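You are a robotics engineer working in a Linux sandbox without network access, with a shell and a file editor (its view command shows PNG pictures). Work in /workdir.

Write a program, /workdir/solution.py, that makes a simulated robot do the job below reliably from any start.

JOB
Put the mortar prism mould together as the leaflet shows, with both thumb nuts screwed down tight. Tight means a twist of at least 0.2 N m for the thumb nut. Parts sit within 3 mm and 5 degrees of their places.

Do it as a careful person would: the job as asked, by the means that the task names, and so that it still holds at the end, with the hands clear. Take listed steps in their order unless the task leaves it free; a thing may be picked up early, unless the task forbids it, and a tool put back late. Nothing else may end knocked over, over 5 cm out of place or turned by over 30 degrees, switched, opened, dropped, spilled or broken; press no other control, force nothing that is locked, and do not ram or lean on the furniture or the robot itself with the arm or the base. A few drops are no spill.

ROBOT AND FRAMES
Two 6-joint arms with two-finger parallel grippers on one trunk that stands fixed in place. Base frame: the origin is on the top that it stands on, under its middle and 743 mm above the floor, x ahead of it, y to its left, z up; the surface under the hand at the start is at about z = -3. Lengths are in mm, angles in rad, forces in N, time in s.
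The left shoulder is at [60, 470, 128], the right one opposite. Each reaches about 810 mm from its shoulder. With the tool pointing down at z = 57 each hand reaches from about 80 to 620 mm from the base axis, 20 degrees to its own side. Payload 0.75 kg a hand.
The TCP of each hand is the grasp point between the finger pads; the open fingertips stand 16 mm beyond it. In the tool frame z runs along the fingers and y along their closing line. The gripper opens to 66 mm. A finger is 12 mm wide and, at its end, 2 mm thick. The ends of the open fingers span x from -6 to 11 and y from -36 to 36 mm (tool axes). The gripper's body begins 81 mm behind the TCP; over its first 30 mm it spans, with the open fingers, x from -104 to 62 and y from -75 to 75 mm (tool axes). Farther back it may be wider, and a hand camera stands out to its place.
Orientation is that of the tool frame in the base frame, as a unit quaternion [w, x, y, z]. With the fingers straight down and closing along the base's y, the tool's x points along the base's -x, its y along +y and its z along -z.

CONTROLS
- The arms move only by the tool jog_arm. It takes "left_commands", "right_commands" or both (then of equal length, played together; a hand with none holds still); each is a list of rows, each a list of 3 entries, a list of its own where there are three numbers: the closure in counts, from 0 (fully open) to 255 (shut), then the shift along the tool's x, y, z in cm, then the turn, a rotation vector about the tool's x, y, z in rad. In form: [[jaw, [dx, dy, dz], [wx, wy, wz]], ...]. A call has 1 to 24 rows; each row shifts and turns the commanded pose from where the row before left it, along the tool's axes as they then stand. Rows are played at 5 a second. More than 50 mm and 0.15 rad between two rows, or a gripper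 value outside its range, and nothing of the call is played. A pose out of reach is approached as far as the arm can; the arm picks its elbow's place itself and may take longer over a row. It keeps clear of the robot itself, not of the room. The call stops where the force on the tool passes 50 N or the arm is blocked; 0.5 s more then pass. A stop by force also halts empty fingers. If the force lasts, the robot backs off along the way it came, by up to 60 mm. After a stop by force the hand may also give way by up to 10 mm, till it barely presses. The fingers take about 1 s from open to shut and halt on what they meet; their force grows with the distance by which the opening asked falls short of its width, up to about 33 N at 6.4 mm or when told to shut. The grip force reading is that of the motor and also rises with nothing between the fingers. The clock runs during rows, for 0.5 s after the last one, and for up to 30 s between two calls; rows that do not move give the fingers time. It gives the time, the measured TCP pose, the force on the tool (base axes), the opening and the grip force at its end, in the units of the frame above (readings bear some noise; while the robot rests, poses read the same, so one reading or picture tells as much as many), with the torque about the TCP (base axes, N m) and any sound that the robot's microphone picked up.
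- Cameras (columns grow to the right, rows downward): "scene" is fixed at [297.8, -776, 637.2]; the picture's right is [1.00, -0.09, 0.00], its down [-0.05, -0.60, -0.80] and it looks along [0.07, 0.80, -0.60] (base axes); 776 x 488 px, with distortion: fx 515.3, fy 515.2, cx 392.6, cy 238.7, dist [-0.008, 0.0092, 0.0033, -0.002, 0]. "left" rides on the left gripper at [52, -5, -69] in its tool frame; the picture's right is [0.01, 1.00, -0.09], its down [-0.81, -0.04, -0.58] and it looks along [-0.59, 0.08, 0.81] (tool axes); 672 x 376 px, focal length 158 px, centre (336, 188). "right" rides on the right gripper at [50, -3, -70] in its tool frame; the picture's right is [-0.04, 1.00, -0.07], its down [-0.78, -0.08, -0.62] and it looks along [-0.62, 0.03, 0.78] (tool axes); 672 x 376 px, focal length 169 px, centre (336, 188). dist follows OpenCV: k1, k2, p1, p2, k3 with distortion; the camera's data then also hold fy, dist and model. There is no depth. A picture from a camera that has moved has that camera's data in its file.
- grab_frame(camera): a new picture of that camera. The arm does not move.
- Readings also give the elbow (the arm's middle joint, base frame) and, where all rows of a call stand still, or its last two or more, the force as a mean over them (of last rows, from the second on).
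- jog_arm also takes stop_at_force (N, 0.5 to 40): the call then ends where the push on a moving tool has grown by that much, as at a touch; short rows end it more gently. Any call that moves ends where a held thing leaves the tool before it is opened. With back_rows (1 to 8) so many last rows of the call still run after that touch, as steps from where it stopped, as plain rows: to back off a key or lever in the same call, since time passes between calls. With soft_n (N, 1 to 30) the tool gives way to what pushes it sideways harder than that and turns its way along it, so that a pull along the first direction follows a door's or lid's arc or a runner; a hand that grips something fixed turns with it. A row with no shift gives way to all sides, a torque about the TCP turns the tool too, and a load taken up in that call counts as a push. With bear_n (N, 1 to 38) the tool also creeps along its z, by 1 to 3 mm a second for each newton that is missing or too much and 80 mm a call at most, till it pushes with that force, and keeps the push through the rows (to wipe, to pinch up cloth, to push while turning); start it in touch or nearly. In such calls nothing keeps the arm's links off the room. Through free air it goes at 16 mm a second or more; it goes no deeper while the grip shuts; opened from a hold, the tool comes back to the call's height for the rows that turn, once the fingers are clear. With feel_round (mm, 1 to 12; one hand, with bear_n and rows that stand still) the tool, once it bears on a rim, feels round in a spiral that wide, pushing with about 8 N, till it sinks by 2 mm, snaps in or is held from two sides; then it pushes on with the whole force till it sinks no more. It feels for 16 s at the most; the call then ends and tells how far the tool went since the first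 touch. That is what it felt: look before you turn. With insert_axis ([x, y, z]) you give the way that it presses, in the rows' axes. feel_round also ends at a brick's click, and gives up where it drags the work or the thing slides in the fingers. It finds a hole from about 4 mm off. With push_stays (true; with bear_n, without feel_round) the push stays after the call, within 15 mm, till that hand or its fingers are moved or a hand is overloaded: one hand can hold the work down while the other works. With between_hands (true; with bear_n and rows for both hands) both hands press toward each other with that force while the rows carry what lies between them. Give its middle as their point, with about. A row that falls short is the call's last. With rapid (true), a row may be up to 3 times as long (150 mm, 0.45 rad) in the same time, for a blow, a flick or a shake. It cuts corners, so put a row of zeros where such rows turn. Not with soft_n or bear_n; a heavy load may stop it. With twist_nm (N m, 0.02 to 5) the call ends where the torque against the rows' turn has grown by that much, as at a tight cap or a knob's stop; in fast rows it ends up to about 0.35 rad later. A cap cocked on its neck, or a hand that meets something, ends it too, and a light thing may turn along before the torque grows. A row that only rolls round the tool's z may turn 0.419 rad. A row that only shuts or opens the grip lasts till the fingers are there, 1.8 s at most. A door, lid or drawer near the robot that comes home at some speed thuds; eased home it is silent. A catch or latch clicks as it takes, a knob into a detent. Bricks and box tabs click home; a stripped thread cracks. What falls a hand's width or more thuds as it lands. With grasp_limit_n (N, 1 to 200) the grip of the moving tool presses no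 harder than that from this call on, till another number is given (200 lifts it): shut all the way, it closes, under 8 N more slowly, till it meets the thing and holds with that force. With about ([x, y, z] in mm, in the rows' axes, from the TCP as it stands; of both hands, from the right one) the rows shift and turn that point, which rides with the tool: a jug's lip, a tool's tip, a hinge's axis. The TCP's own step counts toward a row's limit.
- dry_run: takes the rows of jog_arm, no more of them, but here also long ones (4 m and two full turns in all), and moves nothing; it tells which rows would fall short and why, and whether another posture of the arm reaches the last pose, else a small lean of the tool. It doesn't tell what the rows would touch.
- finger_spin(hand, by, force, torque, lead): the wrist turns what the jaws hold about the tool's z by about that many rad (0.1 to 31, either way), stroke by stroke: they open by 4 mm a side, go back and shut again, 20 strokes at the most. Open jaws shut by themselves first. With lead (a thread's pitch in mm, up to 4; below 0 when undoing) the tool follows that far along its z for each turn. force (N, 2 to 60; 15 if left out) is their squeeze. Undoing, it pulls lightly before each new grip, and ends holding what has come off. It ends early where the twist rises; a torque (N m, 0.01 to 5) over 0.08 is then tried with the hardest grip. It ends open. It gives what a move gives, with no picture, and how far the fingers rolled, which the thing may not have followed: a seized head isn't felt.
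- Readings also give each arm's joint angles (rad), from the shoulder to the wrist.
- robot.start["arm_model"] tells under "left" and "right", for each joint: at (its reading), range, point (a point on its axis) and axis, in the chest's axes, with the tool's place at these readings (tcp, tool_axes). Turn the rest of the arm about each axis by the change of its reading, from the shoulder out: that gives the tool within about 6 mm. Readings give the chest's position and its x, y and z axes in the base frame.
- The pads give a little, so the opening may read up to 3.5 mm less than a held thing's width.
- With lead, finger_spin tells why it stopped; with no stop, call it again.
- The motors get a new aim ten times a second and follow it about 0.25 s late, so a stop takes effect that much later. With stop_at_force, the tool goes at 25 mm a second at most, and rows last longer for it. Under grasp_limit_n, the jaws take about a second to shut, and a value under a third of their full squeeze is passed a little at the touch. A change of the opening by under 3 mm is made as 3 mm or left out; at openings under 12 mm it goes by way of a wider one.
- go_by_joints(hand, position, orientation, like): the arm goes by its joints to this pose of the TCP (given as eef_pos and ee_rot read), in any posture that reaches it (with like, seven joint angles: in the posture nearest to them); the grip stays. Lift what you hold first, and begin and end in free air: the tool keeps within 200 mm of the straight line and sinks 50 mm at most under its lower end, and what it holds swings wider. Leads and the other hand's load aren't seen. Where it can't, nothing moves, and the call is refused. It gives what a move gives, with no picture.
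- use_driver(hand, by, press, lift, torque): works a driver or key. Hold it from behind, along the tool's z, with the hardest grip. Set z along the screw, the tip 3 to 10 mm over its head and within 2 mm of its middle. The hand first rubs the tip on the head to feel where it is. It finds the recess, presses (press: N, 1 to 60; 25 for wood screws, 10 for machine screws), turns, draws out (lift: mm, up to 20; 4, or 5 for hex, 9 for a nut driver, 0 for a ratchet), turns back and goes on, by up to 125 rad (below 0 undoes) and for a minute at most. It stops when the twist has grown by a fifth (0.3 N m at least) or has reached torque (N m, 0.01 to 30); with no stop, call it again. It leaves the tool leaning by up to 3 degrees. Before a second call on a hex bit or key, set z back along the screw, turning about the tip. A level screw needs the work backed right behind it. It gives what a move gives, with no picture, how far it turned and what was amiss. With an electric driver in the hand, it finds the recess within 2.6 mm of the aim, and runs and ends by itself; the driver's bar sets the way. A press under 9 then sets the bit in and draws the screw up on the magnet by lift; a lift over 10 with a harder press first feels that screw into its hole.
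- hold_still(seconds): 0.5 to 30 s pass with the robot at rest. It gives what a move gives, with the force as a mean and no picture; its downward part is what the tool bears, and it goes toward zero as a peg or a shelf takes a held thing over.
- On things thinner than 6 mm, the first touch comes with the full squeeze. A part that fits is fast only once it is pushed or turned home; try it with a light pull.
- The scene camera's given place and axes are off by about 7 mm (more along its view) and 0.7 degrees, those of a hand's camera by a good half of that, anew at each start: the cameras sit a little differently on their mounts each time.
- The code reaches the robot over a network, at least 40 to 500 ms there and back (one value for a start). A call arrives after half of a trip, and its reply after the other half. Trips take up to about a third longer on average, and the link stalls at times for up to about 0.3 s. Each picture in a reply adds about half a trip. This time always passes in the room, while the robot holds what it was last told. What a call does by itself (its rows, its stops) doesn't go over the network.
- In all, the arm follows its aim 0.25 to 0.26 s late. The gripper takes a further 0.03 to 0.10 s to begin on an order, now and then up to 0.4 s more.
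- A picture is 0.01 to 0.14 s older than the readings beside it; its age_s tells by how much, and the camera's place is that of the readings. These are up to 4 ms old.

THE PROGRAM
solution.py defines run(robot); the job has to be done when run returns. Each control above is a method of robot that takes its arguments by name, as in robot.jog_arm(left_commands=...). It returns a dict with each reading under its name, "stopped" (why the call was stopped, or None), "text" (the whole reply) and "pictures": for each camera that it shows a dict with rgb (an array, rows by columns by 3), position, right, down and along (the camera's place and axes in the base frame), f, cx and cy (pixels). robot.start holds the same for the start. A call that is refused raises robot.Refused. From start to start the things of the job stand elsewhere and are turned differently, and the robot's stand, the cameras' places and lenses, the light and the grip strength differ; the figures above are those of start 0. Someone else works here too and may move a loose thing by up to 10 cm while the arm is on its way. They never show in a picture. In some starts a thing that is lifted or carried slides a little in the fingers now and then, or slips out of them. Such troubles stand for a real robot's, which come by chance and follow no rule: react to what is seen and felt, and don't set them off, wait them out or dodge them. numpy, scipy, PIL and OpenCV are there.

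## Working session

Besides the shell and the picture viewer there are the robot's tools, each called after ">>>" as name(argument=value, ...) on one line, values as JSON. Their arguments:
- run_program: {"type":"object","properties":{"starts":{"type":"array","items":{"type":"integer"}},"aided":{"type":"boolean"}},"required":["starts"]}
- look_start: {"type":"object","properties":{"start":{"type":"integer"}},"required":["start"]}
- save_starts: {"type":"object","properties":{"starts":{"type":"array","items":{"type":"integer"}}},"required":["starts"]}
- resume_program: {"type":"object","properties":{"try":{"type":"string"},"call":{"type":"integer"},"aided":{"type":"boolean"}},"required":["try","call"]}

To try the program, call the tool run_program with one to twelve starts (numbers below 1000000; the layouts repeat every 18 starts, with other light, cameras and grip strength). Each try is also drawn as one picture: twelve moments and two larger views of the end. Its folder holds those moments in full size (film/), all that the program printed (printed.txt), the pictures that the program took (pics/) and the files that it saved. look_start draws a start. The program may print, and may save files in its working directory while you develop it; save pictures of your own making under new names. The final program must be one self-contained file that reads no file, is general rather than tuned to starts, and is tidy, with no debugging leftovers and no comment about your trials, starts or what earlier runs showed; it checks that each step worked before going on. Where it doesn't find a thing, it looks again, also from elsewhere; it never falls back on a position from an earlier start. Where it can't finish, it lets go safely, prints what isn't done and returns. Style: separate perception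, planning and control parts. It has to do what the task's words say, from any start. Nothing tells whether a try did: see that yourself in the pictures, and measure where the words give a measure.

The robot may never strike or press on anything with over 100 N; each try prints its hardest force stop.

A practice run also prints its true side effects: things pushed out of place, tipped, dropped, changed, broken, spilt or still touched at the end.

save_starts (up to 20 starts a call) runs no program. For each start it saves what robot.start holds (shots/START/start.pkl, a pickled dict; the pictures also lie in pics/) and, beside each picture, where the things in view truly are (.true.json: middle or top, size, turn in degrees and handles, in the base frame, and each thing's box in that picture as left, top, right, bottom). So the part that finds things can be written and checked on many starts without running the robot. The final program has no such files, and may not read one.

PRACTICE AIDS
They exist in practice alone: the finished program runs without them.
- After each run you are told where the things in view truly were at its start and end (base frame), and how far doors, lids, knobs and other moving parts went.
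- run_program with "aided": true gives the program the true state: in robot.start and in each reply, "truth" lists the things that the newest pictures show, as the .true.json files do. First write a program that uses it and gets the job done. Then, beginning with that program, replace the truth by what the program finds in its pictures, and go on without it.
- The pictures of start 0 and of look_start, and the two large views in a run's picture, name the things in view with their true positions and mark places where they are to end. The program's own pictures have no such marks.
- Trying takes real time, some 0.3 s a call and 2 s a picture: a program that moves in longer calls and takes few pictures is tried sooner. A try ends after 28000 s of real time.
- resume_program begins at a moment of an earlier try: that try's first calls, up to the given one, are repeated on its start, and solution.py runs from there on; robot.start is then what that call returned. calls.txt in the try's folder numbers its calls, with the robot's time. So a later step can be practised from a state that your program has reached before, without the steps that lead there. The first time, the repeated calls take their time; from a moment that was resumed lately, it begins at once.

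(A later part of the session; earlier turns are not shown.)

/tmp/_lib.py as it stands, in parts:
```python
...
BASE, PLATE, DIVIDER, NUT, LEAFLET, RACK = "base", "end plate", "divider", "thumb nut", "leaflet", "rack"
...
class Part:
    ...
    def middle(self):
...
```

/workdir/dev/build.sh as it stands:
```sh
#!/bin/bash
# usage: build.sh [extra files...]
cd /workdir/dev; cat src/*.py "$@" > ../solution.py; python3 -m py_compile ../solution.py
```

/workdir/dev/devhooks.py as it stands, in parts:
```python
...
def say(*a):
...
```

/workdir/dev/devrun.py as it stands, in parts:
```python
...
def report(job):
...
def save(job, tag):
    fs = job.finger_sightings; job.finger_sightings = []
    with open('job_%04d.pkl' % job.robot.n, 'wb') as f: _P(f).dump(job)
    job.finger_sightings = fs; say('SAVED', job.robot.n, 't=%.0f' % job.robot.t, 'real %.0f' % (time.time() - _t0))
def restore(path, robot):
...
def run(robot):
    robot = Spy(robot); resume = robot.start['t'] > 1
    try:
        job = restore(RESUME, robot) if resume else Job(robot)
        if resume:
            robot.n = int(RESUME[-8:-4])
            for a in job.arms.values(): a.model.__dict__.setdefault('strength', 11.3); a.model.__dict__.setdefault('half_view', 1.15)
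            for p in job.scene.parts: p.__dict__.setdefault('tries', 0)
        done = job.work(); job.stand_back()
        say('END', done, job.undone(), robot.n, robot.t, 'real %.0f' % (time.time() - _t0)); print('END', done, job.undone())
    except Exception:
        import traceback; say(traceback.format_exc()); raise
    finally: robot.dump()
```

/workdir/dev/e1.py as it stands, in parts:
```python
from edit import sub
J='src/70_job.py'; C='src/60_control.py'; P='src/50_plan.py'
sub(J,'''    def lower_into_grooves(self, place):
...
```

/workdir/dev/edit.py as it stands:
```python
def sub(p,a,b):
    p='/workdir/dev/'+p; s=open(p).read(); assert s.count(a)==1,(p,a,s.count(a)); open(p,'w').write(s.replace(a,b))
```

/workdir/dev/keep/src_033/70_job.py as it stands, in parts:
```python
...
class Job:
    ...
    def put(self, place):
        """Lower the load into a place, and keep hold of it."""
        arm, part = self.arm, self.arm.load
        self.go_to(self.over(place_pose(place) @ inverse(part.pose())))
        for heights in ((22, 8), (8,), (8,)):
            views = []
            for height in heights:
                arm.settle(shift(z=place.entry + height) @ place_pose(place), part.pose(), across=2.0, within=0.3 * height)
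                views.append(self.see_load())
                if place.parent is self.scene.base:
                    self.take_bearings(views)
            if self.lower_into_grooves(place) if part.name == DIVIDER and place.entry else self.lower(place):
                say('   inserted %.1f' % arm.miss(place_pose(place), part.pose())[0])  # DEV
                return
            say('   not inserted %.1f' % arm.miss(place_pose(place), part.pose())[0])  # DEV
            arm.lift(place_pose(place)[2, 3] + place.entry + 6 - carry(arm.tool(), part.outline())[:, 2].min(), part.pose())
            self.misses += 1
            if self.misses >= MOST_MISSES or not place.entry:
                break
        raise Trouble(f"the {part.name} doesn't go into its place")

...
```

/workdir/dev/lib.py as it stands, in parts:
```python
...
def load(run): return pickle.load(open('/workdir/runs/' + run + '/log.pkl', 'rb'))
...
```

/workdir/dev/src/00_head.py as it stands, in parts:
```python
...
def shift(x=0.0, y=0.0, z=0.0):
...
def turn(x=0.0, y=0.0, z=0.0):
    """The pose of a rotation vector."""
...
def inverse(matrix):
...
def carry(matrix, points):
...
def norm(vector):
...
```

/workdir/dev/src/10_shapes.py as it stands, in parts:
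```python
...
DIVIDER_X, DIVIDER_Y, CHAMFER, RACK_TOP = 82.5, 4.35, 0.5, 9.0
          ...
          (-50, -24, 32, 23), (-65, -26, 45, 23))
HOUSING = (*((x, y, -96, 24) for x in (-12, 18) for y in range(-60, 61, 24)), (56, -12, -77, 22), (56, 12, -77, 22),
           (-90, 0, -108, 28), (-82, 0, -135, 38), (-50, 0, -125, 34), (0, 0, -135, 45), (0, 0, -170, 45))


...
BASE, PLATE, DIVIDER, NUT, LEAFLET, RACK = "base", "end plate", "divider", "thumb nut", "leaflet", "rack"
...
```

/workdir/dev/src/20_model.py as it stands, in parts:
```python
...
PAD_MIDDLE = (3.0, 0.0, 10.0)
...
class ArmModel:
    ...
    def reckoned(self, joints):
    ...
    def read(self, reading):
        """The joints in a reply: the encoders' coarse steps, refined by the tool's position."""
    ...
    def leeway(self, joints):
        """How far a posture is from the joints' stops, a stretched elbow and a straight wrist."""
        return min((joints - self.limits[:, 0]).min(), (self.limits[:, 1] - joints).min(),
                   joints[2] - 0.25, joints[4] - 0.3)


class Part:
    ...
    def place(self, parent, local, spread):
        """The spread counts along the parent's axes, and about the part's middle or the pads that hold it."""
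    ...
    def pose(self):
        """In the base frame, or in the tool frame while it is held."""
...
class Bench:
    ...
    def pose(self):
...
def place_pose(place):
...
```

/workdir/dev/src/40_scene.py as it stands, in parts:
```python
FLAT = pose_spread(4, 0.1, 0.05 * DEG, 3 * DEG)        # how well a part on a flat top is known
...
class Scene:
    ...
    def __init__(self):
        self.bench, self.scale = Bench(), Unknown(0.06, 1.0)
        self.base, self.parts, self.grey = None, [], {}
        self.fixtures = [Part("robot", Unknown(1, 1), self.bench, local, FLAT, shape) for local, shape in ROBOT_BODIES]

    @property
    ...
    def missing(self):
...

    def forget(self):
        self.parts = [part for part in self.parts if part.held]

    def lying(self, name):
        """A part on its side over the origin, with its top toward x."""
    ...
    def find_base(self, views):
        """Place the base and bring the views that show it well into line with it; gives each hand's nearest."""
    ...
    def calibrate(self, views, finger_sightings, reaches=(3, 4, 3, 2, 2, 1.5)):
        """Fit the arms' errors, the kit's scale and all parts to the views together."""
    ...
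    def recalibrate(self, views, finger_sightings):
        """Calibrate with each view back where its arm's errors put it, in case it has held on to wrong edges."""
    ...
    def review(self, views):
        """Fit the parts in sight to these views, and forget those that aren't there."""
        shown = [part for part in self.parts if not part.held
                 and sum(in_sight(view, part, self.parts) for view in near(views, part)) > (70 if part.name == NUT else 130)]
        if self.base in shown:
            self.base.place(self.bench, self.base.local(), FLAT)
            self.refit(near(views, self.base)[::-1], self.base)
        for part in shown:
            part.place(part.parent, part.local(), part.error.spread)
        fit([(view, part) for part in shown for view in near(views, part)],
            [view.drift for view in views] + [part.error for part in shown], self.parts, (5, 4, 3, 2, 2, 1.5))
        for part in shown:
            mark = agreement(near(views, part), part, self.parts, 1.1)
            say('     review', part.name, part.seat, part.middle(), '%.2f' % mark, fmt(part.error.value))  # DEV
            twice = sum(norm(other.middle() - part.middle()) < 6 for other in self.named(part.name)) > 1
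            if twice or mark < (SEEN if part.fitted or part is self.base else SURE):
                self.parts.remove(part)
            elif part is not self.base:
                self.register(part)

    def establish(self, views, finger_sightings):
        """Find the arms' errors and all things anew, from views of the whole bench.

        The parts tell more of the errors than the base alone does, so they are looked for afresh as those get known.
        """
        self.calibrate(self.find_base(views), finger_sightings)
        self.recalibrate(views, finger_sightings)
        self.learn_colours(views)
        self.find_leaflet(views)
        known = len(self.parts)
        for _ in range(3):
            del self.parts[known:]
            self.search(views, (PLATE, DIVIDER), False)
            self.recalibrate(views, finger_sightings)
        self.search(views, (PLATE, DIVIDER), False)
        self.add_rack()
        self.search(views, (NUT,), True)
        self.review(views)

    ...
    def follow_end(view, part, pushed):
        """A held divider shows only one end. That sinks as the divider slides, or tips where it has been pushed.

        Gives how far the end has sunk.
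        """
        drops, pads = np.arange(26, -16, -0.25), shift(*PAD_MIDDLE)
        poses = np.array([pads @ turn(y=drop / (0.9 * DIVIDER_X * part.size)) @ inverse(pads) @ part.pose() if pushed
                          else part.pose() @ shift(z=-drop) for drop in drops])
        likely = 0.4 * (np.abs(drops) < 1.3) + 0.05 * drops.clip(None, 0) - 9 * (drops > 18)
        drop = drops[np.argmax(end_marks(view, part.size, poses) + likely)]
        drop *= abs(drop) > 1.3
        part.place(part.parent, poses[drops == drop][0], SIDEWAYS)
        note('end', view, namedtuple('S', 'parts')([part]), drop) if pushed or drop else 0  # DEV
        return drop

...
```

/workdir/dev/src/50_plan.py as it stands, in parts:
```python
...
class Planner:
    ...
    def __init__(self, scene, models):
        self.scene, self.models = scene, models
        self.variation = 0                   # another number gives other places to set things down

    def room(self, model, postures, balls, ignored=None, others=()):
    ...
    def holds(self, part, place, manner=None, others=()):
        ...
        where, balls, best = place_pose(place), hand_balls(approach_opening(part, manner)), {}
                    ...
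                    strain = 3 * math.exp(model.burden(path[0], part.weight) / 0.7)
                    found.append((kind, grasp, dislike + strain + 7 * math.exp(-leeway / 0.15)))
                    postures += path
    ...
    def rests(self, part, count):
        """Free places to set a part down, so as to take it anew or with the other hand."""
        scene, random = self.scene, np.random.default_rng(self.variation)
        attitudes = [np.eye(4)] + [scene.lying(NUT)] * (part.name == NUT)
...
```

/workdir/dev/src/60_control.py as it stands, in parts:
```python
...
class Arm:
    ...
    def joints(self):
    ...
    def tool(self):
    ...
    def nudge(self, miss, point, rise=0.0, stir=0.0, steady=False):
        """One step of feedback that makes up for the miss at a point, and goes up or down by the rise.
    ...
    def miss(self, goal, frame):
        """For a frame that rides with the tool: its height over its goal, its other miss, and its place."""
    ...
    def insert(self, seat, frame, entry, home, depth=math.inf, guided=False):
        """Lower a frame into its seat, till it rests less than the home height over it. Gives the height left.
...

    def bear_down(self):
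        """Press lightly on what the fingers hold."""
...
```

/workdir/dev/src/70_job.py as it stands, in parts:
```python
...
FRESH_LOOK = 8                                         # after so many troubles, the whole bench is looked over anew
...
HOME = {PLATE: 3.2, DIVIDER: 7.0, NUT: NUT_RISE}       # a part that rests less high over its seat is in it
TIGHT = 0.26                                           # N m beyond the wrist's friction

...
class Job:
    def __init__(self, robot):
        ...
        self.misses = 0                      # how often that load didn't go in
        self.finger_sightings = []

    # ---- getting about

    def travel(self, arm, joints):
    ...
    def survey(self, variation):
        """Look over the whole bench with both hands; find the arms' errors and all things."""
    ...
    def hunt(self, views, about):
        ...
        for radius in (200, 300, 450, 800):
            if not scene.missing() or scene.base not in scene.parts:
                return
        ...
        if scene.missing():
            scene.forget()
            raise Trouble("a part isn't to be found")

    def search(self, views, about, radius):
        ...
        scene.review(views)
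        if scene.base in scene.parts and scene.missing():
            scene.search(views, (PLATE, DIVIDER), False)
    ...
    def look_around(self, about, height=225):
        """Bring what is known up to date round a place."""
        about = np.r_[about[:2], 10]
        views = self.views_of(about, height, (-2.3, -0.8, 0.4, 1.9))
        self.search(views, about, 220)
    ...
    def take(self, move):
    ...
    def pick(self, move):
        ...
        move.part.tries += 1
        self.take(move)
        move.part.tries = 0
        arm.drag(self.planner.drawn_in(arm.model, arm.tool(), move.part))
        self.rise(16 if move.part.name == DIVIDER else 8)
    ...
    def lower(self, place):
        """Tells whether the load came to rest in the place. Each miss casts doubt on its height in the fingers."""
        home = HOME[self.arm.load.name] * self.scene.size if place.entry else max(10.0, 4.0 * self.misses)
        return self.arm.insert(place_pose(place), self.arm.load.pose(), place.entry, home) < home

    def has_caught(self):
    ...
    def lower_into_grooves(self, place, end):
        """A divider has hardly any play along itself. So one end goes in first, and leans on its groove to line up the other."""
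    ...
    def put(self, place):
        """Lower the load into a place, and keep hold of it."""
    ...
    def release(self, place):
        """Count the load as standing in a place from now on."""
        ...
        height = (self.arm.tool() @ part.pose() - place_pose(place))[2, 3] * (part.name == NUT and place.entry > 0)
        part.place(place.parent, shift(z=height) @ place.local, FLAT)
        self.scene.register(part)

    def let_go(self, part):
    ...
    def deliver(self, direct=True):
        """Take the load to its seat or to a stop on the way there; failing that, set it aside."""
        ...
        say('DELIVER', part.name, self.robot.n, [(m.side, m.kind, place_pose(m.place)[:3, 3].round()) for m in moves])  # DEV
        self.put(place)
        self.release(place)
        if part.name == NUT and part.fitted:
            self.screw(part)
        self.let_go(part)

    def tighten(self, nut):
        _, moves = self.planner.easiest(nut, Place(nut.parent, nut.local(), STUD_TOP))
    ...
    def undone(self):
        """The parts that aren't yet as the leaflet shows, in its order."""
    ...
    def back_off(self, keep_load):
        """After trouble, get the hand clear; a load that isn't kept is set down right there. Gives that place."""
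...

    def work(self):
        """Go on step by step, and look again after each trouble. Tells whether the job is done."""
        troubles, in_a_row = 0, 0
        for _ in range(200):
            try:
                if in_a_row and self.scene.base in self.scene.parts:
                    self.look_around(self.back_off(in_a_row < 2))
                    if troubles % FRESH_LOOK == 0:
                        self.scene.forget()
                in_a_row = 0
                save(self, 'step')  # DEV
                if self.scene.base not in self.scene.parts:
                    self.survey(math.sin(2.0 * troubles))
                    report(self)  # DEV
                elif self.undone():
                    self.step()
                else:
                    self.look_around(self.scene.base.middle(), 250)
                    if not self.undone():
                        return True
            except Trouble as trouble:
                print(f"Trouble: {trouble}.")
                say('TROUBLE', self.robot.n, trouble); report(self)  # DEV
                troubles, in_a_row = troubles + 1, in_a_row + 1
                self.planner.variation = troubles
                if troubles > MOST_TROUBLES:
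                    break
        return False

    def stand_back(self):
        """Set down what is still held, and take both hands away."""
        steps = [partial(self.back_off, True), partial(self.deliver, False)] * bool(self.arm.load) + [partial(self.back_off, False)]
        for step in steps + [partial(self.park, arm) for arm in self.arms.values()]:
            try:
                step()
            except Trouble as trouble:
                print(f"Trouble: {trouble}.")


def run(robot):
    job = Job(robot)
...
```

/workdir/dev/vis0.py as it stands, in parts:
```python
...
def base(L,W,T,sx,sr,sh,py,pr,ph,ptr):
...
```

```bash
cd /workdir/dev; cp -r src keep/src_slant; cp keep/src_033/*.py src/
cat > e2.py <<'E'
from edit import sub
J='src/70_job.py'; C='src/60_control.py'; P='src/50_plan.py'; S='src/40_scene.py'; M='src/20_model.py'
sub(C,'''    def bear_down(self):''','''    def shove(self, direction):
        """Press the load sideways, no harder than the wrist's give does."""
        lead = self.wrist_lead
        for _ in range(3):
            self.nudge(np.r_[4.5 * direction, 0, 0, 0], self.tool()[:3, 3], steady=True)
            self.wrist_lead = lead

    def bear_down(self):''')
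sub(J,'''        self.put(place)
        self.release(place)
''','''        self.put(place)
        if part.name == PLATE and place.entry:             # its play on the pins is left to the dividers
            was = self.arm.tool()  # DEV
            self.arm.shove(place_pose(place)[:3, 0])
            say('   shoved %.1f' % ((self.arm.tool() - was)[:3, 3] @ place_pose(place)[:3, 0]))  # DEV
        self.release(place)
''')
sub(S,'''That sinks as the divider slides, or tips where it has been pushed.

        Gives how far the end has sunk.
        """
        drops, pads = np.arange(26, -16, -0.25), shift(*PAD_MIDDLE)
        poses = np.array([pads @ turn(y=drop / (0.9 * DIVIDER_X * part.size)) @ inverse(pads) @ part.pose() if pushed
                          else part.pose() @ shift(z=-drop) for drop in drops])
''','''Gives how far that has sunk.

        Where the divider has been pushed, it has tipped. Else it has slid, which in leaning fingers tips it a little.
        """
        drops, pads = np.arange(26, -16, -0.25), shift(*PAD_MIDDLE)
        tipping = 1.0 if pushed else np.clip(part.pose()[0, 2], 0, 0.3)
        poses = np.array([pads @ turn(y=tipping * drop / (0.9 * DIVIDER_X * part.size)) @ inverse(pads)
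                          @ part.pose() @ shift(z=(tipping - 1) * drop) for drop in drops])
''')
sub(M,'''a stretched elbow and a straight wrist."""
        return min((joints - self.limits[:, 0]).min(), (self.limits[:, 1] - joints).min(),
                   joints[2] - 0.25, joints[4] - 0.3)''','''a stretched elbow, a straight wrist and a hand at the shoulder."""
        gaps = np.linalg.norm(carry(self.reckoned(joints), HOUSING[:, :3]) - self.shoulder, axis=1) - HOUSING[:, 3]
        return min((joints - self.limits[:, 0]).min(), (self.limits[:, 1] - joints).min(),
                   joints[2] - 0.25, joints[4] - 0.3, (gaps.min() - SHOULDER_RADIUS) / 50)''')
sub('src/10_shapes.py','''HOUSING = (*((x, y, -96, 24) for x in (-12, 18) for y in range(-60, 61, 24)), (56, -12, -77, 22), (56, 12, -77, 22),
           (-90, 0, -108, 28), (-82, 0, -135, 38), (-50, 0, -125, 34), (0, 0, -135, 45), (0, 0, -170, 45))
''','''HOUSING = np.array([*((x, y, -96, 24) for x in (-12, 18) for y in range(-60, 61, 24)), (56, -12, -77, 22), (56, 12, -77, 22),
                    (-90, 0, -108, 28), (-82, 0, -135, 38), (-50, 0, -125, 34), (0, 0, -135, 45), (0, 0, -170, 45)], float)
SHOULDER_RADIUS = 86.0                                 # the robot lets its hand come no nearer
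''')
sub(P,'''        self.variation = 0                   # another number gives other places to set things down
''','''        self.mishaps = []                    # the tool's poses at all troubles so far

    def random(self):
        """Each trouble brings other random choices."""
        return np.random.default_rng(len(self.mishaps))

    def wariness(self, tool):
        """A cost for poses like those in which something went wrong."""
        return sum(2.5 * math.exp(-norm((tool - other)[:2, 3]) / 30 - norm((tool - other)[:3, :3]) / 0.4) for other in self.mishaps)
''')
s=open(P).read().replace('np.random.default_rng(self.variation)','self.random()'); open(P,'w').write(s)
sub(P,'''dislike + strain + 7 * math.exp(-leeway / 0.15)))''','''dislike + strain + self.wariness(where @ grasp) + 7 * math.exp(-leeway / 0.15)))''')
sub(J,'''        self.take(move)
        move.part.tries = 0
''','''        self.take(move)
''')
sub(J,'''        part.place(place.parent, shift(z=height) @ place.local, FLAT)
''','''        part.place(place.parent, shift(z=height) @ place.local, FLAT)
        part.tries = 0
''')
sub(J,'''                self.planner.variation = troubles
''','''                self.planner.mishaps.append(self.arm.tool())
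''')
E
PYTHONPATH=. python3 e2.py; sed -n 1,30p src/00_head.py; grep -n 'class Trouble' -A3 src/*.py
```

```text
"""Assemble the mortar prism mould: two end plates, two thumb nuts, four dividers.

The file has five parts: geometry and models, perception, planning, control, and the job.
Lengths are in mm and angles in rad; poses are 4 x 4 matrices in the robot's base frame.
"""
import contextlib
import itertools
import math
from collections import defaultdict, namedtuple
from functools import cached_property, partial

import cv2
import numpy as np
from scipy.spatial.transform import Rotation

DEG = math.pi / 180
UP = np.array([0.0, 0.0, 1.0])


class Trouble(Exception):
    """A step did not work as it should."""


# ======================================================================================
# Geometry and models
# ======================================================================================

def pose(rotation=np.eye(3), position=(0, 0, 0)):
    matrix = np.eye(4)
    matrix[:3, :3] = rotation
src/00_head.py:20:class Trouble(Exception):
src/00_head.py-21-    """A step did not work as it should."""
src/00_head.py-22-
src/00_head.py-23-
```

```bash
cd /workdir/runs; for f in 02[2-9]*/out.txt 03[0-3]*/out.txt 044*/out.txt; do n=$(grep -c '^   leaflet' $f); b=$(grep -c "TROUBLE.*base isn" $f); if [ $n -gt 1 ] || [ $b -gt 0 ]; then echo $f $n $b $(grep -E "TROUBLE.*(base|a part)" $f | cut -c9-60 | head -3 | tr '\n' ';'); fi; done; grep -h 'review base' 03[0-3]*/out.txt | sed 's/.*\] \(0\.[0-9]*\) .*/\1/' | sort -n | head -8 | tr '\n' ' '; echo; sed -n '/SAVED 1[3-5]/,/TROUBLE 165/p' 044_start141/out.txt | grep -v nudge | cut -c1-150 | tail -8; ls 044_start141/ | grep -v -E '^(v|job)'; cat 044_start141/*.txt | grep -i -E 'moved|co-?worker' | head -3
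```

```text
022_start7/out.txt 1 1 2072 the base isn't where it was;
026_start45/out.txt 3 0 99 a part isn't to be found;200 a part isn't to be found;
031_start112/out.txt 3 0 103 a part isn't to be found;202 a part isn't to be found;
032_start125/out.txt 2 0 104 a part isn't to be found;
033_start132/out.txt 1 3 1668 the base isn't to be seen;1712 the base isn't to be seen;1756 the base isn't to be seen;
044_start141/out.txt 1 1 165 the base isn't where it was;
0.58 0.67 0.68 0.68 0.69 0.69 0.71 0.72 
   closed 10.5 10.546119939956787 [-0.4 -0.1 0.0 | -0.16 0.51 -0.12]
  [021] load 0.71 [0.5 0.0 -0.7 | -0.71 0.30 0.10] 10.5
SAVED 159 t=360 real 354
DELIVER end plate 159 [('left', (1, -30), array([191.,  24.,   6.]))]
       swung left [-1.51  0.69  1.13  0.56  1.37 -1.79] [199.8 -2.0 103.3 | -9.32 148.87 2.95]
  [022] load 0.71 [-0.1 0.1 0.2 | -0.15 0.16 0.10] 10.5
  [023] bearings 0.27 [-0.9 0.6 0.0 | 0.00 -0.00 -0.14] [-0.0 -0.4 1.4 | -0.04 0.04 -0.07]
TROUBLE 165 the base isn't where it was
calls.txt
film
film.png
log.pkl
out.txt
pics
printed.txt
solution.py
```

```bash
cd /workdir/dev; cat > e3.py <<'E'
from edit import sub
J='src/70_job.py'; S='src/40_scene.py'
sub(S,'''        self.base, self.parts, self.grey = None, [], {}
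''','''        self.base, self.parts, self.grey = None, [], {}
        self.stale = True                    # whether the whole bench has to be looked over
''')
sub(S,'''    def forget(self):
        self.parts = [part for part in self.parts if part.held]

''','')
sub(S,'''                self.parts.remove(part)
            elif part is not self.base:''','''                self.parts.remove(part)
                self.stale |= part is self.base
            elif part is not self.base:''')
sub(S,'''        self.calibrate(self.find_base(views), finger_sightings)
        self.recalibrate(views, finger_sightings)
''','''        self.parts = [part for part in self.parts if part.held or part.fitted or part is self.base]
        if self.base not in self.parts or not any(part.fitted for part in self.parts):
            self.calibrate(self.find_base(views), finger_sightings)
        self.stale = False
        self.recalibrate(views, finger_sightings)
''')
sub(J,'''            if not scene.missing() or scene.base not in scene.parts:''','''            if scene.stale or not scene.missing():''')
sub(J,'''            scene.forget()
            raise''','''            scene.stale = True
            raise''')
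sub(J,'''        if scene.base in scene.parts and scene.missing():''','''        if scene.missing() and not scene.stale:''')
sub(J,'''        self.finger_sightings = []

''','''        self.finger_sightings = []
        self.failures = (Trouble, robot.Refused, ValueError)

''')
s=open(J).read()
a=s.index('    def work(self):'); b=s.index('def run(robot):')
s=s[:a]+'''    def work(self):
        """Go on step by step, and look again after each trouble. Tells whether the job is done."""
        scene, mishaps, in_a_row, surveyed_at = self.scene, self.planner.mishaps, 0, 0
        for _ in range(200):
            try:
                if in_a_row:
                    self.look_around(self.back_off(in_a_row < 2))
                in_a_row = 0
                save(self, 'step')  # DEV
                if scene.stale or (len(mishaps) >= surveyed_at + FRESH_LOOK and not self.arm.load):
                    surveyed_at = len(mishaps)
                    self.survey(math.sin(2.0 * surveyed_at))
                    report(self)  # DEV
                elif self.undone():
                    self.step()
                else:
                    self.look_around(scene.base.middle(), 250)
                    if not (self.undone() or scene.stale):
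                        return True
            except self.failures as trouble:
                print(f"Trouble: {trouble}.")
                say('TROUBLE', self.robot.n, trouble, '' if isinstance(trouble, Trouble) else __import__('traceback').format_exc()); report(self)  # DEV
                mishaps.append(self.arm.tool())
                in_a_row += 1
                if len(mishaps) > MOST_TROUBLES:
                    break
        return False

    def set_load_aside(self):
        self.back_off(True)
        if self.arm.load:
            self.deliver(False)

    def stand_back(self):
        """Set down what is still held, and take both hands away."""
        for step in (self.set_load_aside, partial(self.back_off, False), *(partial(self.park, arm) for arm in self.arms.values())):
            try:
                step()
            except self.failures as trouble:
                print(f"Trouble: {trouble}.")


'''+s[b:]
open(J,'w').write(s)
sub(J,'''        about = np.r_[about[:2], 10]
''','''        if self.scene.stale:
            return
        about = np.r_[about[:2], 10]
''')
sub('devrun.py','''            for p in job.scene.parts: p.__dict__.setdefault('tries', 0)
''','''            for p in job.scene.parts: p.__dict__.setdefault('tries', 0)
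            job.failures = (Trouble, robot.Refused, ValueError); job.scene.__dict__.setdefault('stale', False); job.planner.mishaps = []
''')
sub('devrun.py',"fs = job.finger_sightings; job.finger_sightings = []","fs = job.finger_sightings, job.failures; job.finger_sightings = []; job.failures = ()")
sub('devrun.py',"job.finger_sightings = fs;","job.finger_sightings, job.failures = fs;")
E
PYTHONPATH=. python3 e3.py; sed -i "s#RESUME = '[^']*'#RESUME = '/workdir/runs/044_start127/job_0105.pkl'#" devrun.py; cat > devplates.py <<'E'
_undone = Job.undone
Job.undone = lambda self: [n for n in _undone(self) if n == PLATE]
MOST_TROUBLES = 5
E
./build.sh devhooks.py devrun.py devplates.py
```

```text
(no output)
```

>>> resume_program(try="044_start127", call=105)

```text
start 127: the program ran to its end; ended at 357 s after 104 calls; force stops 0; side effects: none; picture: runs/045_start127/film.png
truly, at the start (base frame, mm): mould base middle [365.0, -118.0, 8.0], turned -176.0 degrees; end plate middle [279.0, -360.0, 12.0], turned 82.0 degrees; end plate middle [238.0, -498.0, 12.0], turned 177.0 degrees; mould divider middle [264.0, 204.0, 22.0], turned -3.0 degrees; mould divider middle [273.0, 157.0, 22.0], turned -3.0 degrees; mould divider middle [259.0, 109.0, 22.0], turned -3.0 degrees; mould divider middle [257.0, 61.0, 22.0], turned -3.0 degrees; thumb nut middle [532.0, 73.0, 5.0], turned -15.0 degrees; thumb nut middle [279.0, 20.0, 11.0], turned -117.0 degrees; leaflet middle [646.0, -167.0, 115.0], turned -95.0 degrees
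truly, at the end (base frame, mm): mould base middle [365.0, -118.0, 8.0], turned -176.0 degrees; end plate middle [259.0, -126.0, 27.0], turned -176.0 degrees; end plate middle [472.0, -110.0, 27.0], turned 4.0 degrees; mould divider middle [264.0, 204.0, 22.0], turned -3.0 degrees; mould divider middle [273.0, 157.0, 22.0], turned -3.0 degrees; mould divider middle [259.0, 109.0, 22.0], turned -3.0 degrees; mould divider middle [257.0, 61.0, 22.0], turned -3.0 degrees; thumb nut middle [532.0, 73.0, 5.0], turned -15.0 degrees; thumb nut middle [279.0, 20.0, 11.0], turned -117.0 degrees
END True []
```

```bash
cd /workdir/runs; grep -vE 'nudge|review|ins h|around' 045_start127/out.txt | cut -c1-200 | head -60
```

```text
SAVED 105 t=0 real 144
ROUTE end plate 105 [ 197.25 -570.11   10.07] [('right', (0, 20), array([ 349., -377.,  -11.])), ('right', (1, 30), array([ 486., -114.,    3.]))]
       swung right [-0.92 -0.13  2.21  0.32  1.34  0.58] [206.5 -569.8 93.6 | -120.52 -111.58 -22.94]
  [000] pick 0.87 [-0.2 1.9 0.2 | -0.04 0.17 -0.15] [-0.6 0.0 1.6 | -0.51 0.13 -0.20]
  [001] pick 0.84 [-0.4 2.2 0.2 | -0.00 0.28 -0.18] [-0.5 0.1 1.8 | -0.55 0.15 -0.16]
   closed 11.2 11.370553835466618 [0.3 -1.1 -0.3 | -0.07 -0.38 -0.25]
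  [002] load 0.78 [0.6 -0.1 -0.5 | 0.16 -0.05 0.17] 11.2
SAVED 123 t=240 real 168
DELIVER end plate 123 [('right', (0, 20), array([ 349., -377.,  -11.])), ('right', (1, 30), array([ 486., -114.,    3.]))]
       swung right [ 0.53  0.08  2.   -0.29  1.18 -1.25] [324.4 -383.7 97.9 | 134.62 -98.87 23.68]
  [003] load 0.81 [0.2 -0.3 0.1 | 0.30 0.29 0.75] 11.2
  [004] load 0.80 [0.1 0.1 -0.1 | 0.01 0.14 -0.07] 11.2
   inserted 2.1
   left 0.90 [1.0 -0.2 0.2 | 0.08 -0.09 0.51] 
SAVED 146 t=270 real 201
ROUTE end plate 146 [ 330.35 -383.56   10.07] [('right', (1, 30), array([ 486., -114.,    3.]))]
       swung right [-0.07  0.15  1.99  0.59  1.27  0.88] [325.3 -383.9 94.7 | -88.60 -125.61 -24.49]
  [005] pick 0.90 [-0.9 0.2 0.2 | -0.03 0.05 -0.60] [-0.6 0.1 1.4 | -0.14 0.03 -0.09]
  [006] pick 0.87 [-0.9 0.2 0.2 | -0.06 0.04 -0.61] [-0.5 0.0 1.4 | -0.12 0.07 -0.08]
   closed 11.2 11.370553835466618 [-0.1 -0.4 1.5 | -0.13 0.31 -0.02]
  [007] load 0.78 [0.4 -0.1 -0.3 | 0.14 -0.23 -0.04] 11.2
SAVED 166 t=295 real 223
DELIVER end plate 166 [('right', (1, 30), array([ 486., -114.,    3.]))]
       swung right [0.53 0.67 1.19 0.61 1.09 1.75] [464.6 -119.5 118.1 | -105.93 -113.63 -30.49]
  [008] load 0.79 [0.1 0.1 -0.1 | -0.20 -0.05 -0.14] 11.2
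  [009] bearings 0.74 [-1.6 0.6 0.0 | -0.00 0.00 -0.55] [-0.6 0.9 0.5 | -0.18 0.18 -0.25]
  [010] load 0.80 [0.0 0.1 -0.0 | -0.03 0.03 -0.03] 11.2
  [011] bearings 0.68 [-0.6 0.3 0.0 | -0.01 0.00 -0.03] [-0.5 0.3 0.7 | -0.21 0.22 -0.16]
   inserted 0.9
   shoved 0.0
  [012] bearings 0.83 [-0.2 0.6 0.0 | -0.01 -0.00 0.20] [-0.9 0.1 1.2 | -0.08 0.36 -0.07]
   left 0.89 [0.2 0.4 0.1 | 0.03 -0.00 -0.33] 
SAVED 197 t=327 real 259
       swung right [0.87 0.6  0.91 0.07 1.64 2.26] [363.1 -102.6 180.0 | 119.38 134.44 -2.25]
       swung right [0.84 0.49 1.09 0.08 1.57 0.74] [350.2 -124.7 187.0 | 4.12 -179.64 0.93]
       swung right [ 0.79  0.5   1.07  0.08  1.58 -0.52] [368.7 -140.3 188.3 | 104.71 -145.86 0.62]
       swung right [ 0.79  0.62  0.89  0.08  1.64 -2.02] [389.2 -121.0 190.7 | 175.97 -35.51 0.07]
       swung right [-0.3  -0.19  1.83  0.    1.51 -0.3 ] [295.2 -546.1 206.3 | -3.34 -179.14 5.19]
END True [] 209 356.6 real 280
```

```bash
cd /workdir/runs; grep -B9 'shoved' 045_start127/out.txt | cut -c1-160; cd ../dev; diff -rq src keep/src_033; ls ../runs | tail -3
```

```text
       nudge [0.0 -0.2 -0.0 | -0.04 -0.10 -0.37] rise -3.5 stir 0.0 z 36.4 press 1.5 [0.8 0.6 0.8] [ 6. -7. 19.  9. -3. -3.]
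     ins h 4.4 behind 1.8
       nudge [0.0 0.0 -0.0 | -0.00 -0.02 0.13] rise -3.5 stir 0.0 z 33.7 press 5.0 [0.8 0.7 0.6] [ 6. -4. 21.  8. -7. -7.]
     ins h 1.6 behind 2.4
       nudge [0.0 0.0 -0.0 | -0.05 -0.04 0.14] rise -3.5 stir 0.0 z 32.9 press 7.2 [0.8 0.3 0.7] [ 6.  2. 21.  7. -9. -7.]
   inserted 0.9
       nudge [4.5 0.3 0.0 | 0.00 0.00 0.00] rise 0.0 stir 0.0 z 32.9 press 12.3 [0.8 0.3 0.7] [  6.   2.  21.   4. -29. -18.]
       nudge [4.5 0.3 0.0 | 0.00 0.00 0.00] rise 0.0 stir 0.0 z 32.9 press 13.8 [0.8 0.3 0.7] [  6.   2.  21.   4. -29. -20.]
       nudge [4.5 0.3 0.0 | 0.00 0.00 0.00] rise 0.0 stir 0.0 z 32.9 press 12.7 [0.8 0.3 0.7] [  6.   2.  21.   4. -29. -20.]
   shoved 0.0
Files src/10_shapes.py and keep/src_033/10_shapes.py differ
Files src/20_model.py and keep/src_033/20_model.py differ
Files src/40_scene.py and keep/src_033/40_scene.py differ
Files src/50_plan.py and keep/src_033/50_plan.py differ
Files src/60_control.py and keep/src_033/60_control.py differ
Files src/70_job.py and keep/src_033/70_job.py differ
044_start132
044_start141
045_start127
```

```bash
cd /workdir/dev; cat > e4.py <<'E'
from edit import sub
J='src/70_job.py'; C='src/60_control.py'
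s=open(C).read(); a=s.index('    def shove('); b=s.index('    def bear_down'); open(C,'w').write(s[:a]+s[b:])
s=open(J).read(); a=s.index('        if part.name == PLATE and place.entry:'); b=s.index('        self.release(place)'); open(J,'w').write(s[:a]+s[b:])
sub(J,'''        home = HOME[self.arm.load.name] * self.scene.size if place.entry else max(10.0, 4.0 * self.misses)
        return self.arm.insert(place_pose(place), self.arm.load.pose(), place.entry, home) < home
''','''        part = self.arm.load
        if place.entry and part.name != NUT:
            return self.lower_onto_pins(place) if part.name == PLATE else self.lower_into_grooves(place)
        home = HOME[NUT] * part.size if place.entry else max(10.0, 4.0 * self.misses)
        return self.arm.insert(place_pose(place), part.pose(), place.entry, home) < home

    def lower_onto_pins(self, place):
        """On its last way down, an end plate is pressed outward, so that its play on the pins is left to the dividers."""
        arm, frame, seat, home = self.arm, self.arm.load.pose(), place_pose(place), HOME[PLATE] * self.scene.size
        if arm.insert(seat, frame, place.entry, home, depth=place.entry - PINNED) > PINNED:
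            return False
        was = arm.tool()  # DEV
        arm.nudge(np.r_[4.5 * seat[:3, 0], 0, 0, 0], seat[:3, 3], steady=True)
        say('   shoved %.1f at %.1f' % ((arm.tool() - was)[:3, 3] @ seat[:3, 0], arm.miss(seat, frame)[0]))  # DEV
        return arm.insert(seat, frame, place.entry, home, guided=True) < home
''')
sub(J,'''            if self.lower_into_grooves(place) if part.name == DIVIDER and place.entry else self.lower(place):''','''            if self.lower(place):''')
sub(J,'''TIGHT = 0.26 ''','''PINNED = 5.5                                           # an end plate that is this low has the pins in its holes
TIGHT = 0.26 ''')
E
PYTHONPATH=. python3 e4.py; ./build.sh devhooks.py devrun.py
```

```text
(no output)
```

>>> run_program(starts=[143,144,145,146,147,148])

```text
start 143: the program ran to its end; ended at 1104 s after 927 calls; force stops 0; side effects: none; picture: runs/046_start143/film.png
truly, at the start (base frame, mm): mould base middle [348.0, 23.0, 8.0], turned -39.0 degrees; end plate middle [238.0, -155.0, 11.0], turned 107.0 degrees; end plate middle [208.0, -365.0, 11.0], turned 6.0 degrees; mould divider middle [319.0, 357.0, 20.0], turned -5.0 degrees; mould divider middle [311.0, 313.0, 20.0], turned -5.0 degrees; mould divider middle [307.0, 270.0, 20.0], turned -5.0 degrees; mould divider middle [303.0, 226.0, 20.0], turned -5.0 degrees; thumb nut middle [446.0, 411.0, 5.0], turned -123.0 degrees; thumb nut middle [498.0, 248.0, 5.0], turned -138.0 degrees; leaflet middle [657.0, -39.0, 126.0], turned -88.0 degrees
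truly, at the end (base frame, mm): mould base middle [350.0, 19.0, 8.0], turned -40.0 degrees; end plate middle [424.0, -43.0, 25.0], turned -40.0 degrees; end plate middle [275.0, 82.0, 25.0], turned 140.0 degrees; mould divider middle [334.0, 2.0, 25.0], turned 140.0 degrees; mould divider middle [304.0, -36.0, 25.0], turned 140.0 degrees; mould divider middle [365.0, 38.0, 25.0], turned 140.0 degrees; mould divider middle [395.0, 74.0, 25.0], turned 140.0 degrees; thumb nut middle [269.0, 87.0, 36.0], turned 174.0 degrees; thumb nut middle [431.0, -48.0, 36.0], turned 63.0 degrees
Trouble: the right arm doesn't follow its aim.
END True []

start 144: the program ran to its end; ended at 1155 s after 876 calls; force stops 0; side effects: none; picture: runs/046_start144/film.png
truly, at the start (base frame, mm): mould base middle [349.0, 54.0, 13.0], turned -178.0 degrees; end plate middle [373.0, -175.0, 16.0], turned -91.0 degrees; end plate middle [384.0, -351.0, 16.0], turned 61.0 degrees; mould divider middle [294.0, 315.0, 25.0], turned 5.0 degrees; mould divider middle [298.0, 271.0, 25.0], turned 5.0 degrees; mould divider middle [301.0, 228.0, 25.0], turned 5.0 degrees; mould divider middle [305.0, 184.0, 25.0], turned 5.0 degrees; thumb nut middle [250.0, 406.0, 10.0], turned 94.0 degrees; thumb nut middle [290.0, 360.0, 14.0], turned 89.0 degrees; leaflet middle [689.0, -99.0, 140.0], turned -84.0 degrees
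truly, at the end (base frame, mm): mould base middle [349.0, 54.0, 13.0], turned -178.0 degrees; end plate middle [446.0, 58.0, 30.0], turned 2.0 degrees; end plate middle [251.0, 51.0, 30.0], turned -179.0 degrees; mould divider middle [349.0, 31.0, 30.0], turned -178.0 degrees; mould divider middle [351.0, -17.0, 30.0], turned -178.0 degrees; mould divider middle [347.0, 126.0, 30.0], turned -178.0 degrees; mould divider middle [348.0, 79.0, 30.0], turned -178.0 degrees; thumb nut middle [454.0, 58.0, 41.0], turned -150.0 degrees; thumb nut middle [243.0, 51.0, 41.0], turned -133.0 degrees
Trouble: the end plate isn't where it was.
END True []

start 145: the program ran to its end; ended at 1676 s after 1247 calls; force stops 0; side effects: none; picture: runs/046_start145/film.png
truly, at the start (base frame, mm): mould base middle [365.0, -118.0, 8.0], turned -176.0 degrees; end plate middle [279.0, -360.0, 12.0], turned 82.0 degrees; end plate middle [238.0, -498.0, 12.0], turned 177.0 degrees; mould divider middle [264.0, 204.0, 22.0], turned -3.0 degrees; mould divider middle [273.0, 157.0, 22.0], turned -3.0 degrees; mould divider middle [259.0, 109.0, 22.0], turned -3.0 degrees; mould divider middle [257.0, 61.0, 22.0], turned -3.0 degrees; thumb nut middle [533.0, 73.0, 5.0], turned -16.0 degrees; thumb nut middle [278.0, 19.0, 11.0], turned -117.0 degrees; leaflet middle [646.0, -167.0, 115.0], turned -95.0 degrees
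truly, at the end (base frame, mm): mould base middle [366.0, -118.0, 8.0], turned -176.0 degrees; end plate middle [259.0, -126.0, 27.0], turned -176.0 degrees; end plate middle [472.0, -110.0, 27.0], turned 4.0 degrees; mould divider middle [367.0, -145.0, 27.0], turned 4.0 degrees; mould divider middle [363.0, -93.0, 27.0], turned 4.0 degrees; mould divider middle [359.0, -41.0, 27.0], turned 4.0 degrees; mould divider middle [371.0, -197.0, 27.0], turned -176.0 degrees; thumb nut middle [250.0, -127.0, 39.0], turned 137.0 degrees; thumb nut middle [481.0, -110.0, 39.0], turned -46.0 degrees
Trouble: the end plate isn't where it was.
Trouble: the right arm was stopped in row 1 (right hand): the held thing left the tool; the commanded pose is now the measured one.
END True []

start 146: the program ran to its end; ended at 1085 s after 878 calls; force stops 0; side effects: none; picture: runs/046_start146/film.png
truly, at the start (base frame, mm): mould base middle [275.0, 34.0, 10.0], turned 8.0 degrees; end plate middle [334.0, -202.0, 14.0], turned -111.0 degrees; end plate middle [263.0, -392.0, 14.0], turned -159.0 degrees; mould divider middle [279.0, 339.0, 23.0], turned 2.0 degrees; mould divider middle [281.0, 293.0, 23.0], turned 2.0 degrees; mould divider middle [283.0, 248.0, 23.0], turned 2.0 degrees; mould divider middle [284.0, 203.0, 23.0], turned 2.0 degrees; thumb nut middle [478.0, 46.0, 7.0], turned 170.0 degrees; thumb nut middle [488.0, 188.0, 7.0], turned -116.0 degrees; leaflet middle [649.0, 74.0, 129.0], turned -88.0 degrees
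truly, at the end (base frame, mm): mould base middle [275.0, 34.0, 10.0], turned 8.0 degrees; end plate middle [174.0, 20.0, 28.0], turned -172.0 degrees; end plate middle [375.0, 48.0, 28.0], turned 8.0 degrees; mould divider middle [278.0, 9.0, 28.0], turned -172.0 degrees; mould divider middle [284.0, -40.0, 28.0], turned -172.0 degrees; mould divider middle [271.0, 58.0, 28.0], turned -172.0 degrees; mould divider middle [264.0, 107.0, 28.0], turned 8.0 degrees; thumb nut middle [383.0, 49.0, 39.0], turned -84.0 degrees; thumb nut middle [166.0, 19.0, 39.0], turned -93.0 degrees
END True []

start 147: the program ran to its end; ended at 1565 s after 1187 calls; force stops 0; side effects: none; picture: runs/046_start147/film.png
truly, at the start (base frame, mm): mould base middle [370.0, 0.0, 17.0], turned 169.0 degrees; end plate middle [352.0, -238.0, 21.0], turned -96.0 degrees; end plate middle [347.0, -408.0, 21.0], turned 132.0 degrees; mould divider middle [313.0, 348.0, 30.0], turned 3.0 degrees; mould divider middle [315.0, 300.0, 30.0], turned 3.0 degrees; mould divider middle [318.0, 252.0, 30.0], turned 3.0 degrees; mould divider middle [320.0, 203.0, 30.0], turned 3.0 degrees; thumb nut middle [500.0, 276.0, 18.0], turned -27.0 degrees; thumb nut middle [539.0, 382.0, 13.0], turned -109.0 degrees; leaflet middle [689.0, 110.0, 129.0], turned -82.0 degrees
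truly, at the end (base frame, mm): mould base middle [370.0, 0.0, 17.0], turned 169.0 degrees; end plate middle [264.0, 20.0, 36.0], turned 169.0 degrees; end plate middle [476.0, -21.0, 36.0], turned -11.0 degrees; mould divider middle [385.0, 77.0, 36.0], turned 169.0 degrees; mould divider middle [375.0, 26.0, 36.0], turned 169.0 degrees; mould divider middle [365.0, -26.0, 36.0], turned 169.0 degrees; mould divider middle [354.0, -78.0, 36.0], turned 169.0 degrees; thumb nut middle [485.0, -22.0, 48.0], turned -54.0 degrees; thumb nut middle [256.0, 22.0, 48.0], turned -110.0 degrees
END True []

start 148: the program ran to its end; ended at 1457 s after 911 calls; force stops 0; side effects: none; picture: runs/046_start148/film.png
truly, at the start (base frame, mm): mould base middle [228.0, 39.0, 7.0], turned -173.0 degrees; end plate middle [378.0, -326.0, 10.0], turned -45.0 degrees; end plate middle [403.0, -203.0, 10.0], turned -108.0 degrees; mould divider middle [302.0, 396.0, 19.0], turned 5.0 degrees; mould divider middle [306.0, 353.0, 19.0], turned 5.0 degrees; mould divider middle [309.0, 310.0, 19.0], turned 5.0 degrees; mould divider middle [313.0, 268.0, 19.0], turned 5.0 degrees; thumb nut middle [475.0, 157.0, 3.0], turned -69.0 degrees; thumb nut middle [517.0, 356.0, 3.0], turned -49.0 degrees
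truly, at the end (base frame, mm): mould base middle [228.0, 39.0, 7.0], turned -173.0 degrees; end plate middle [134.0, 28.0, 23.0], turned -173.0 degrees; end plate middle [323.0, 50.0, 23.0], turned 7.0 degrees; mould divider middle [236.0, -30.0, 23.0], turned -173.0 degrees; mould divider middle [231.0, 16.0, 23.0], turned -173.0 degrees; mould divider middle [225.0, 62.0, 23.0], turned 7.0 degrees; mould divider middle [220.0, 108.0, 23.0], turned 7.0 degrees; thumb nut middle [126.0, 26.0, 34.0], turned -139.0 degrees; thumb nut middle [331.0, 51.0, 34.0], turned -94.0 degrees
END True []
```

```bash
cd /workdir/dev; for d in ../runs/046_*; do echo ${d:17} $(grep -A40 shoved $d/out.txt | grep -E '^   (shoved|inserted|not ins)' | cut -c4-); done; python3 st.py 046; python3 t30.py 046
```

```text
143 shoved -0.1 at 2.3 inserted 1.4 shoved -0.3 at 5.7 inserted 0.9
144 shoved -0.2 at 1.8 inserted 1.5 shoved -0.1 at 1.4 inserted 0.1
145 shoved -0.1 at 1.6 inserted 1.5 shoved 0.4 at 2.9 inserted 1.0
146 shoved -0.1 at 1.8 inserted 1.4 shoved -0.1 at 3.5 inserted 0.6
147 shoved -0.7 at 5.1 inserted 1.2 shoved 0.5 at 1.2 inserted 0.8
148 shoved 0.1 at 4.0 inserted 1.7 shoved -0.2 at 1.2 inserted 0.8
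('left', 0) [1, 0]
('left', 10) [8, 0]
('left', 20) [10, 0]
('right', 10) [2, 0]
('right', 20) [3, 0]
143 size 0.950  0.03 -0.41 -0.85 -1.29 yaw  0.37 -0.16 y -0.8 -0.3 o o o o
144 size 0.951 -1.22 -0.94 -0.65 -0.37 yaw -0.48 -0.14 y -0.4 -0.6 o o o o
145 size 1.038 -0.36 -0.13  0.10  0.34 yaw -0.26 -0.00 y -0.1 -0.4 o o o o
146 size 0.986  0.23 -0.23 -0.69 -1.15 yaw  0.30 -0.24 y 0.1 0.4 o o o o
147 size 1.050 -2.10 -1.71 -1.31 -0.91 yaw -0.04  0.40 y 0.3 0.0 o o o o
148 size 0.929 -0.63 -0.66 -0.70 -0.73 yaw -0.29 -0.34 y -0.5 -0.5 o o o o
```

```bash
cd /workdir/runs; ls 046_start143 | grep -vE '^(v|job)'; grep -l 'truly' 046_start143/* | head; for s in 147 148; do grep -m1 -B8 -A8 shoved 046_start$s/out.txt | grep -v 'ins h' | cut -c1-140; echo; done; grep -A14 -m2 shoved 046_start147/out.txt | grep '   left'
```

```text
calls.txt
film
film.png
log.pkl
out.txt
pics
printed.txt
solution.py
046_start143/solution.py
       nudge [0.1 -0.2 -0.0 | 0.57 -0.00 0.12] rise -2.0 stir 0.0 z 58.0 press 0.7 [0.7 0.9 0.5] [ 3. -3. -5.  8. -4. -9.]
       nudge [0.0 -0.2 -0.0 | 0.53 0.01 0.20] rise -3.5 stir 0.0 z 53.7 press 0.9 [0.7 1.  0.6] [ 3. -4. -2.  6. -4. -8.]
       nudge [0.0 0.0 -0.0 | 0.49 0.03 0.13] rise -3.5 stir 0.0 z 49.9 press 0.8 [0.7 1.  0.4] [  3.  -5.   3.  11. -12.  -9.]
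       nudge [0.0 0.0 -0.0 | 0.73 0.16 -0.15] rise -3.5 stir 0.0 z 47.0 press 1.7 [0.8 0.6 0.8] [ 3. -2.  3.  0. -2. -2.]
       nudge [-4.4 0.8 -0.0 | 0.00 0.00 0.00] rise 0.0 stir 0.0 z 46.4 press -1.4 [0.8 0.6 0.8] [  7.  -3.   1.  17.   5. -13.]
   shoved -0.7 at 5.1
       nudge [0.0 0.0 -0.0 | 0.07 -0.58 0.00] rise -3.5 stir 0.0 z 43.6 press 0.6 [0.4 0.7 0.5] [ 9. -2.  6.  8. -6. -7.]
       nudge [0.0 0.0 -0.0 | 0.08 -0.68 0.00] rise -3.5 stir 0.0 z 42.4 press 7.7 [0.1 0.3 0.8] [12.  3.  6. -1.  2. -0.]
       nudge [0.0 0.0 -0.0 | -0.34 -0.67 0.00] rise -3.5 stir 0.0 z 42.4 press 8.9 [0.1 0.1 0.4] [16. 12. 10.  1. -6. -1.]
   inserted 1.2
       nudge [0.0 0.0 0.0 | 0.00 0.00 0.00] rise 5.0 stir 0.0 z 42.3 press -5.8 [0. 0. 0.] [ 7. -6. -0.  0.  1.  2.]

       nudge [0.3 -0.0 -0.0 | 0.16 -0.33 -0.03] rise -2.0 stir 0.0 z 44.3 press -2.2 [0.6 0.8 0.9] [  7. -16.  -8.  24.  -4.  -4.]
       nudge [-0.1 -0.1 -0.0 | 0.31 -0.30 -0.03] rise -3.5 stir 0.0 z 40.7 press -1.0 [0.6 0.7 0.9] [  6. -14. -13.  25.   3.  -4.]
       nudge [0.0 0.0 -0.0 | 0.32 -0.27 0.01] rise -3.5 stir 0.0 z 36.9 press -1.6 [0.6 0.9 0.5] [  5. -16.  -7.  26.  -4.  -7.]
       nudge [0.0 -0.2 -0.0 | 0.31 -0.28 0.08] rise -3.5 stir 0.0 z 33.5 press -1.2 [0.6 0.7 0.8] [  4. -14.  -8.  27.   5. -10.]
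       nudge [-4.5 -0.6 -0.0 | 0.00 0.00 0.00] rise 0.0 stir 0.0 z 33.1 press -1.8 [0.6 0.7 0.8] [  7. -15.  -9.  41.   9. -18.]
   shoved 0.1 at 4.0
       nudge [0.0 0.0 -0.0 | 0.13 -0.67 0.00] rise -3.5 stir 0.0 z 30.6 press 1.8 [0.3 0.7 0.5] [  9. -14.  -5.  32.   0. -12.]
       nudge [0.0 0.0 -0.0 | 0.16 -0.72 0.00] rise -3.5 stir 0.0 z 30.6 press 3.0 [0.1 0.3 0.2] [14. -9.  2. 28. -5. -7.]
       nudge [0.0 0.0 -0.0 | 0.11 -0.80 0.00] rise -3.5 stir 0.0 z 30.7 press 9.6 [0.  0.1 0.1] [18. -1.  8. 28. -4. -7.]
   inserted 1.7
       nudge [0.0 0.0 0.0 | 0.00 0.00 0.00] rise 5.0 stir 0.0 z 30.6 press -4.3 [0. 0. 0.] [  7. -13.  -5.  27.  -2. -11.]

   left 0.87 [0.3 0.1 0.0 | -0.02 -0.06 -0.24] 
   left 0.88 [0.0 -0.2 0.0 | -0.02 -0.02 0.01] grep: 046_start143/film: Is a directory
grep: 046_start143/pics: Is a directory
```

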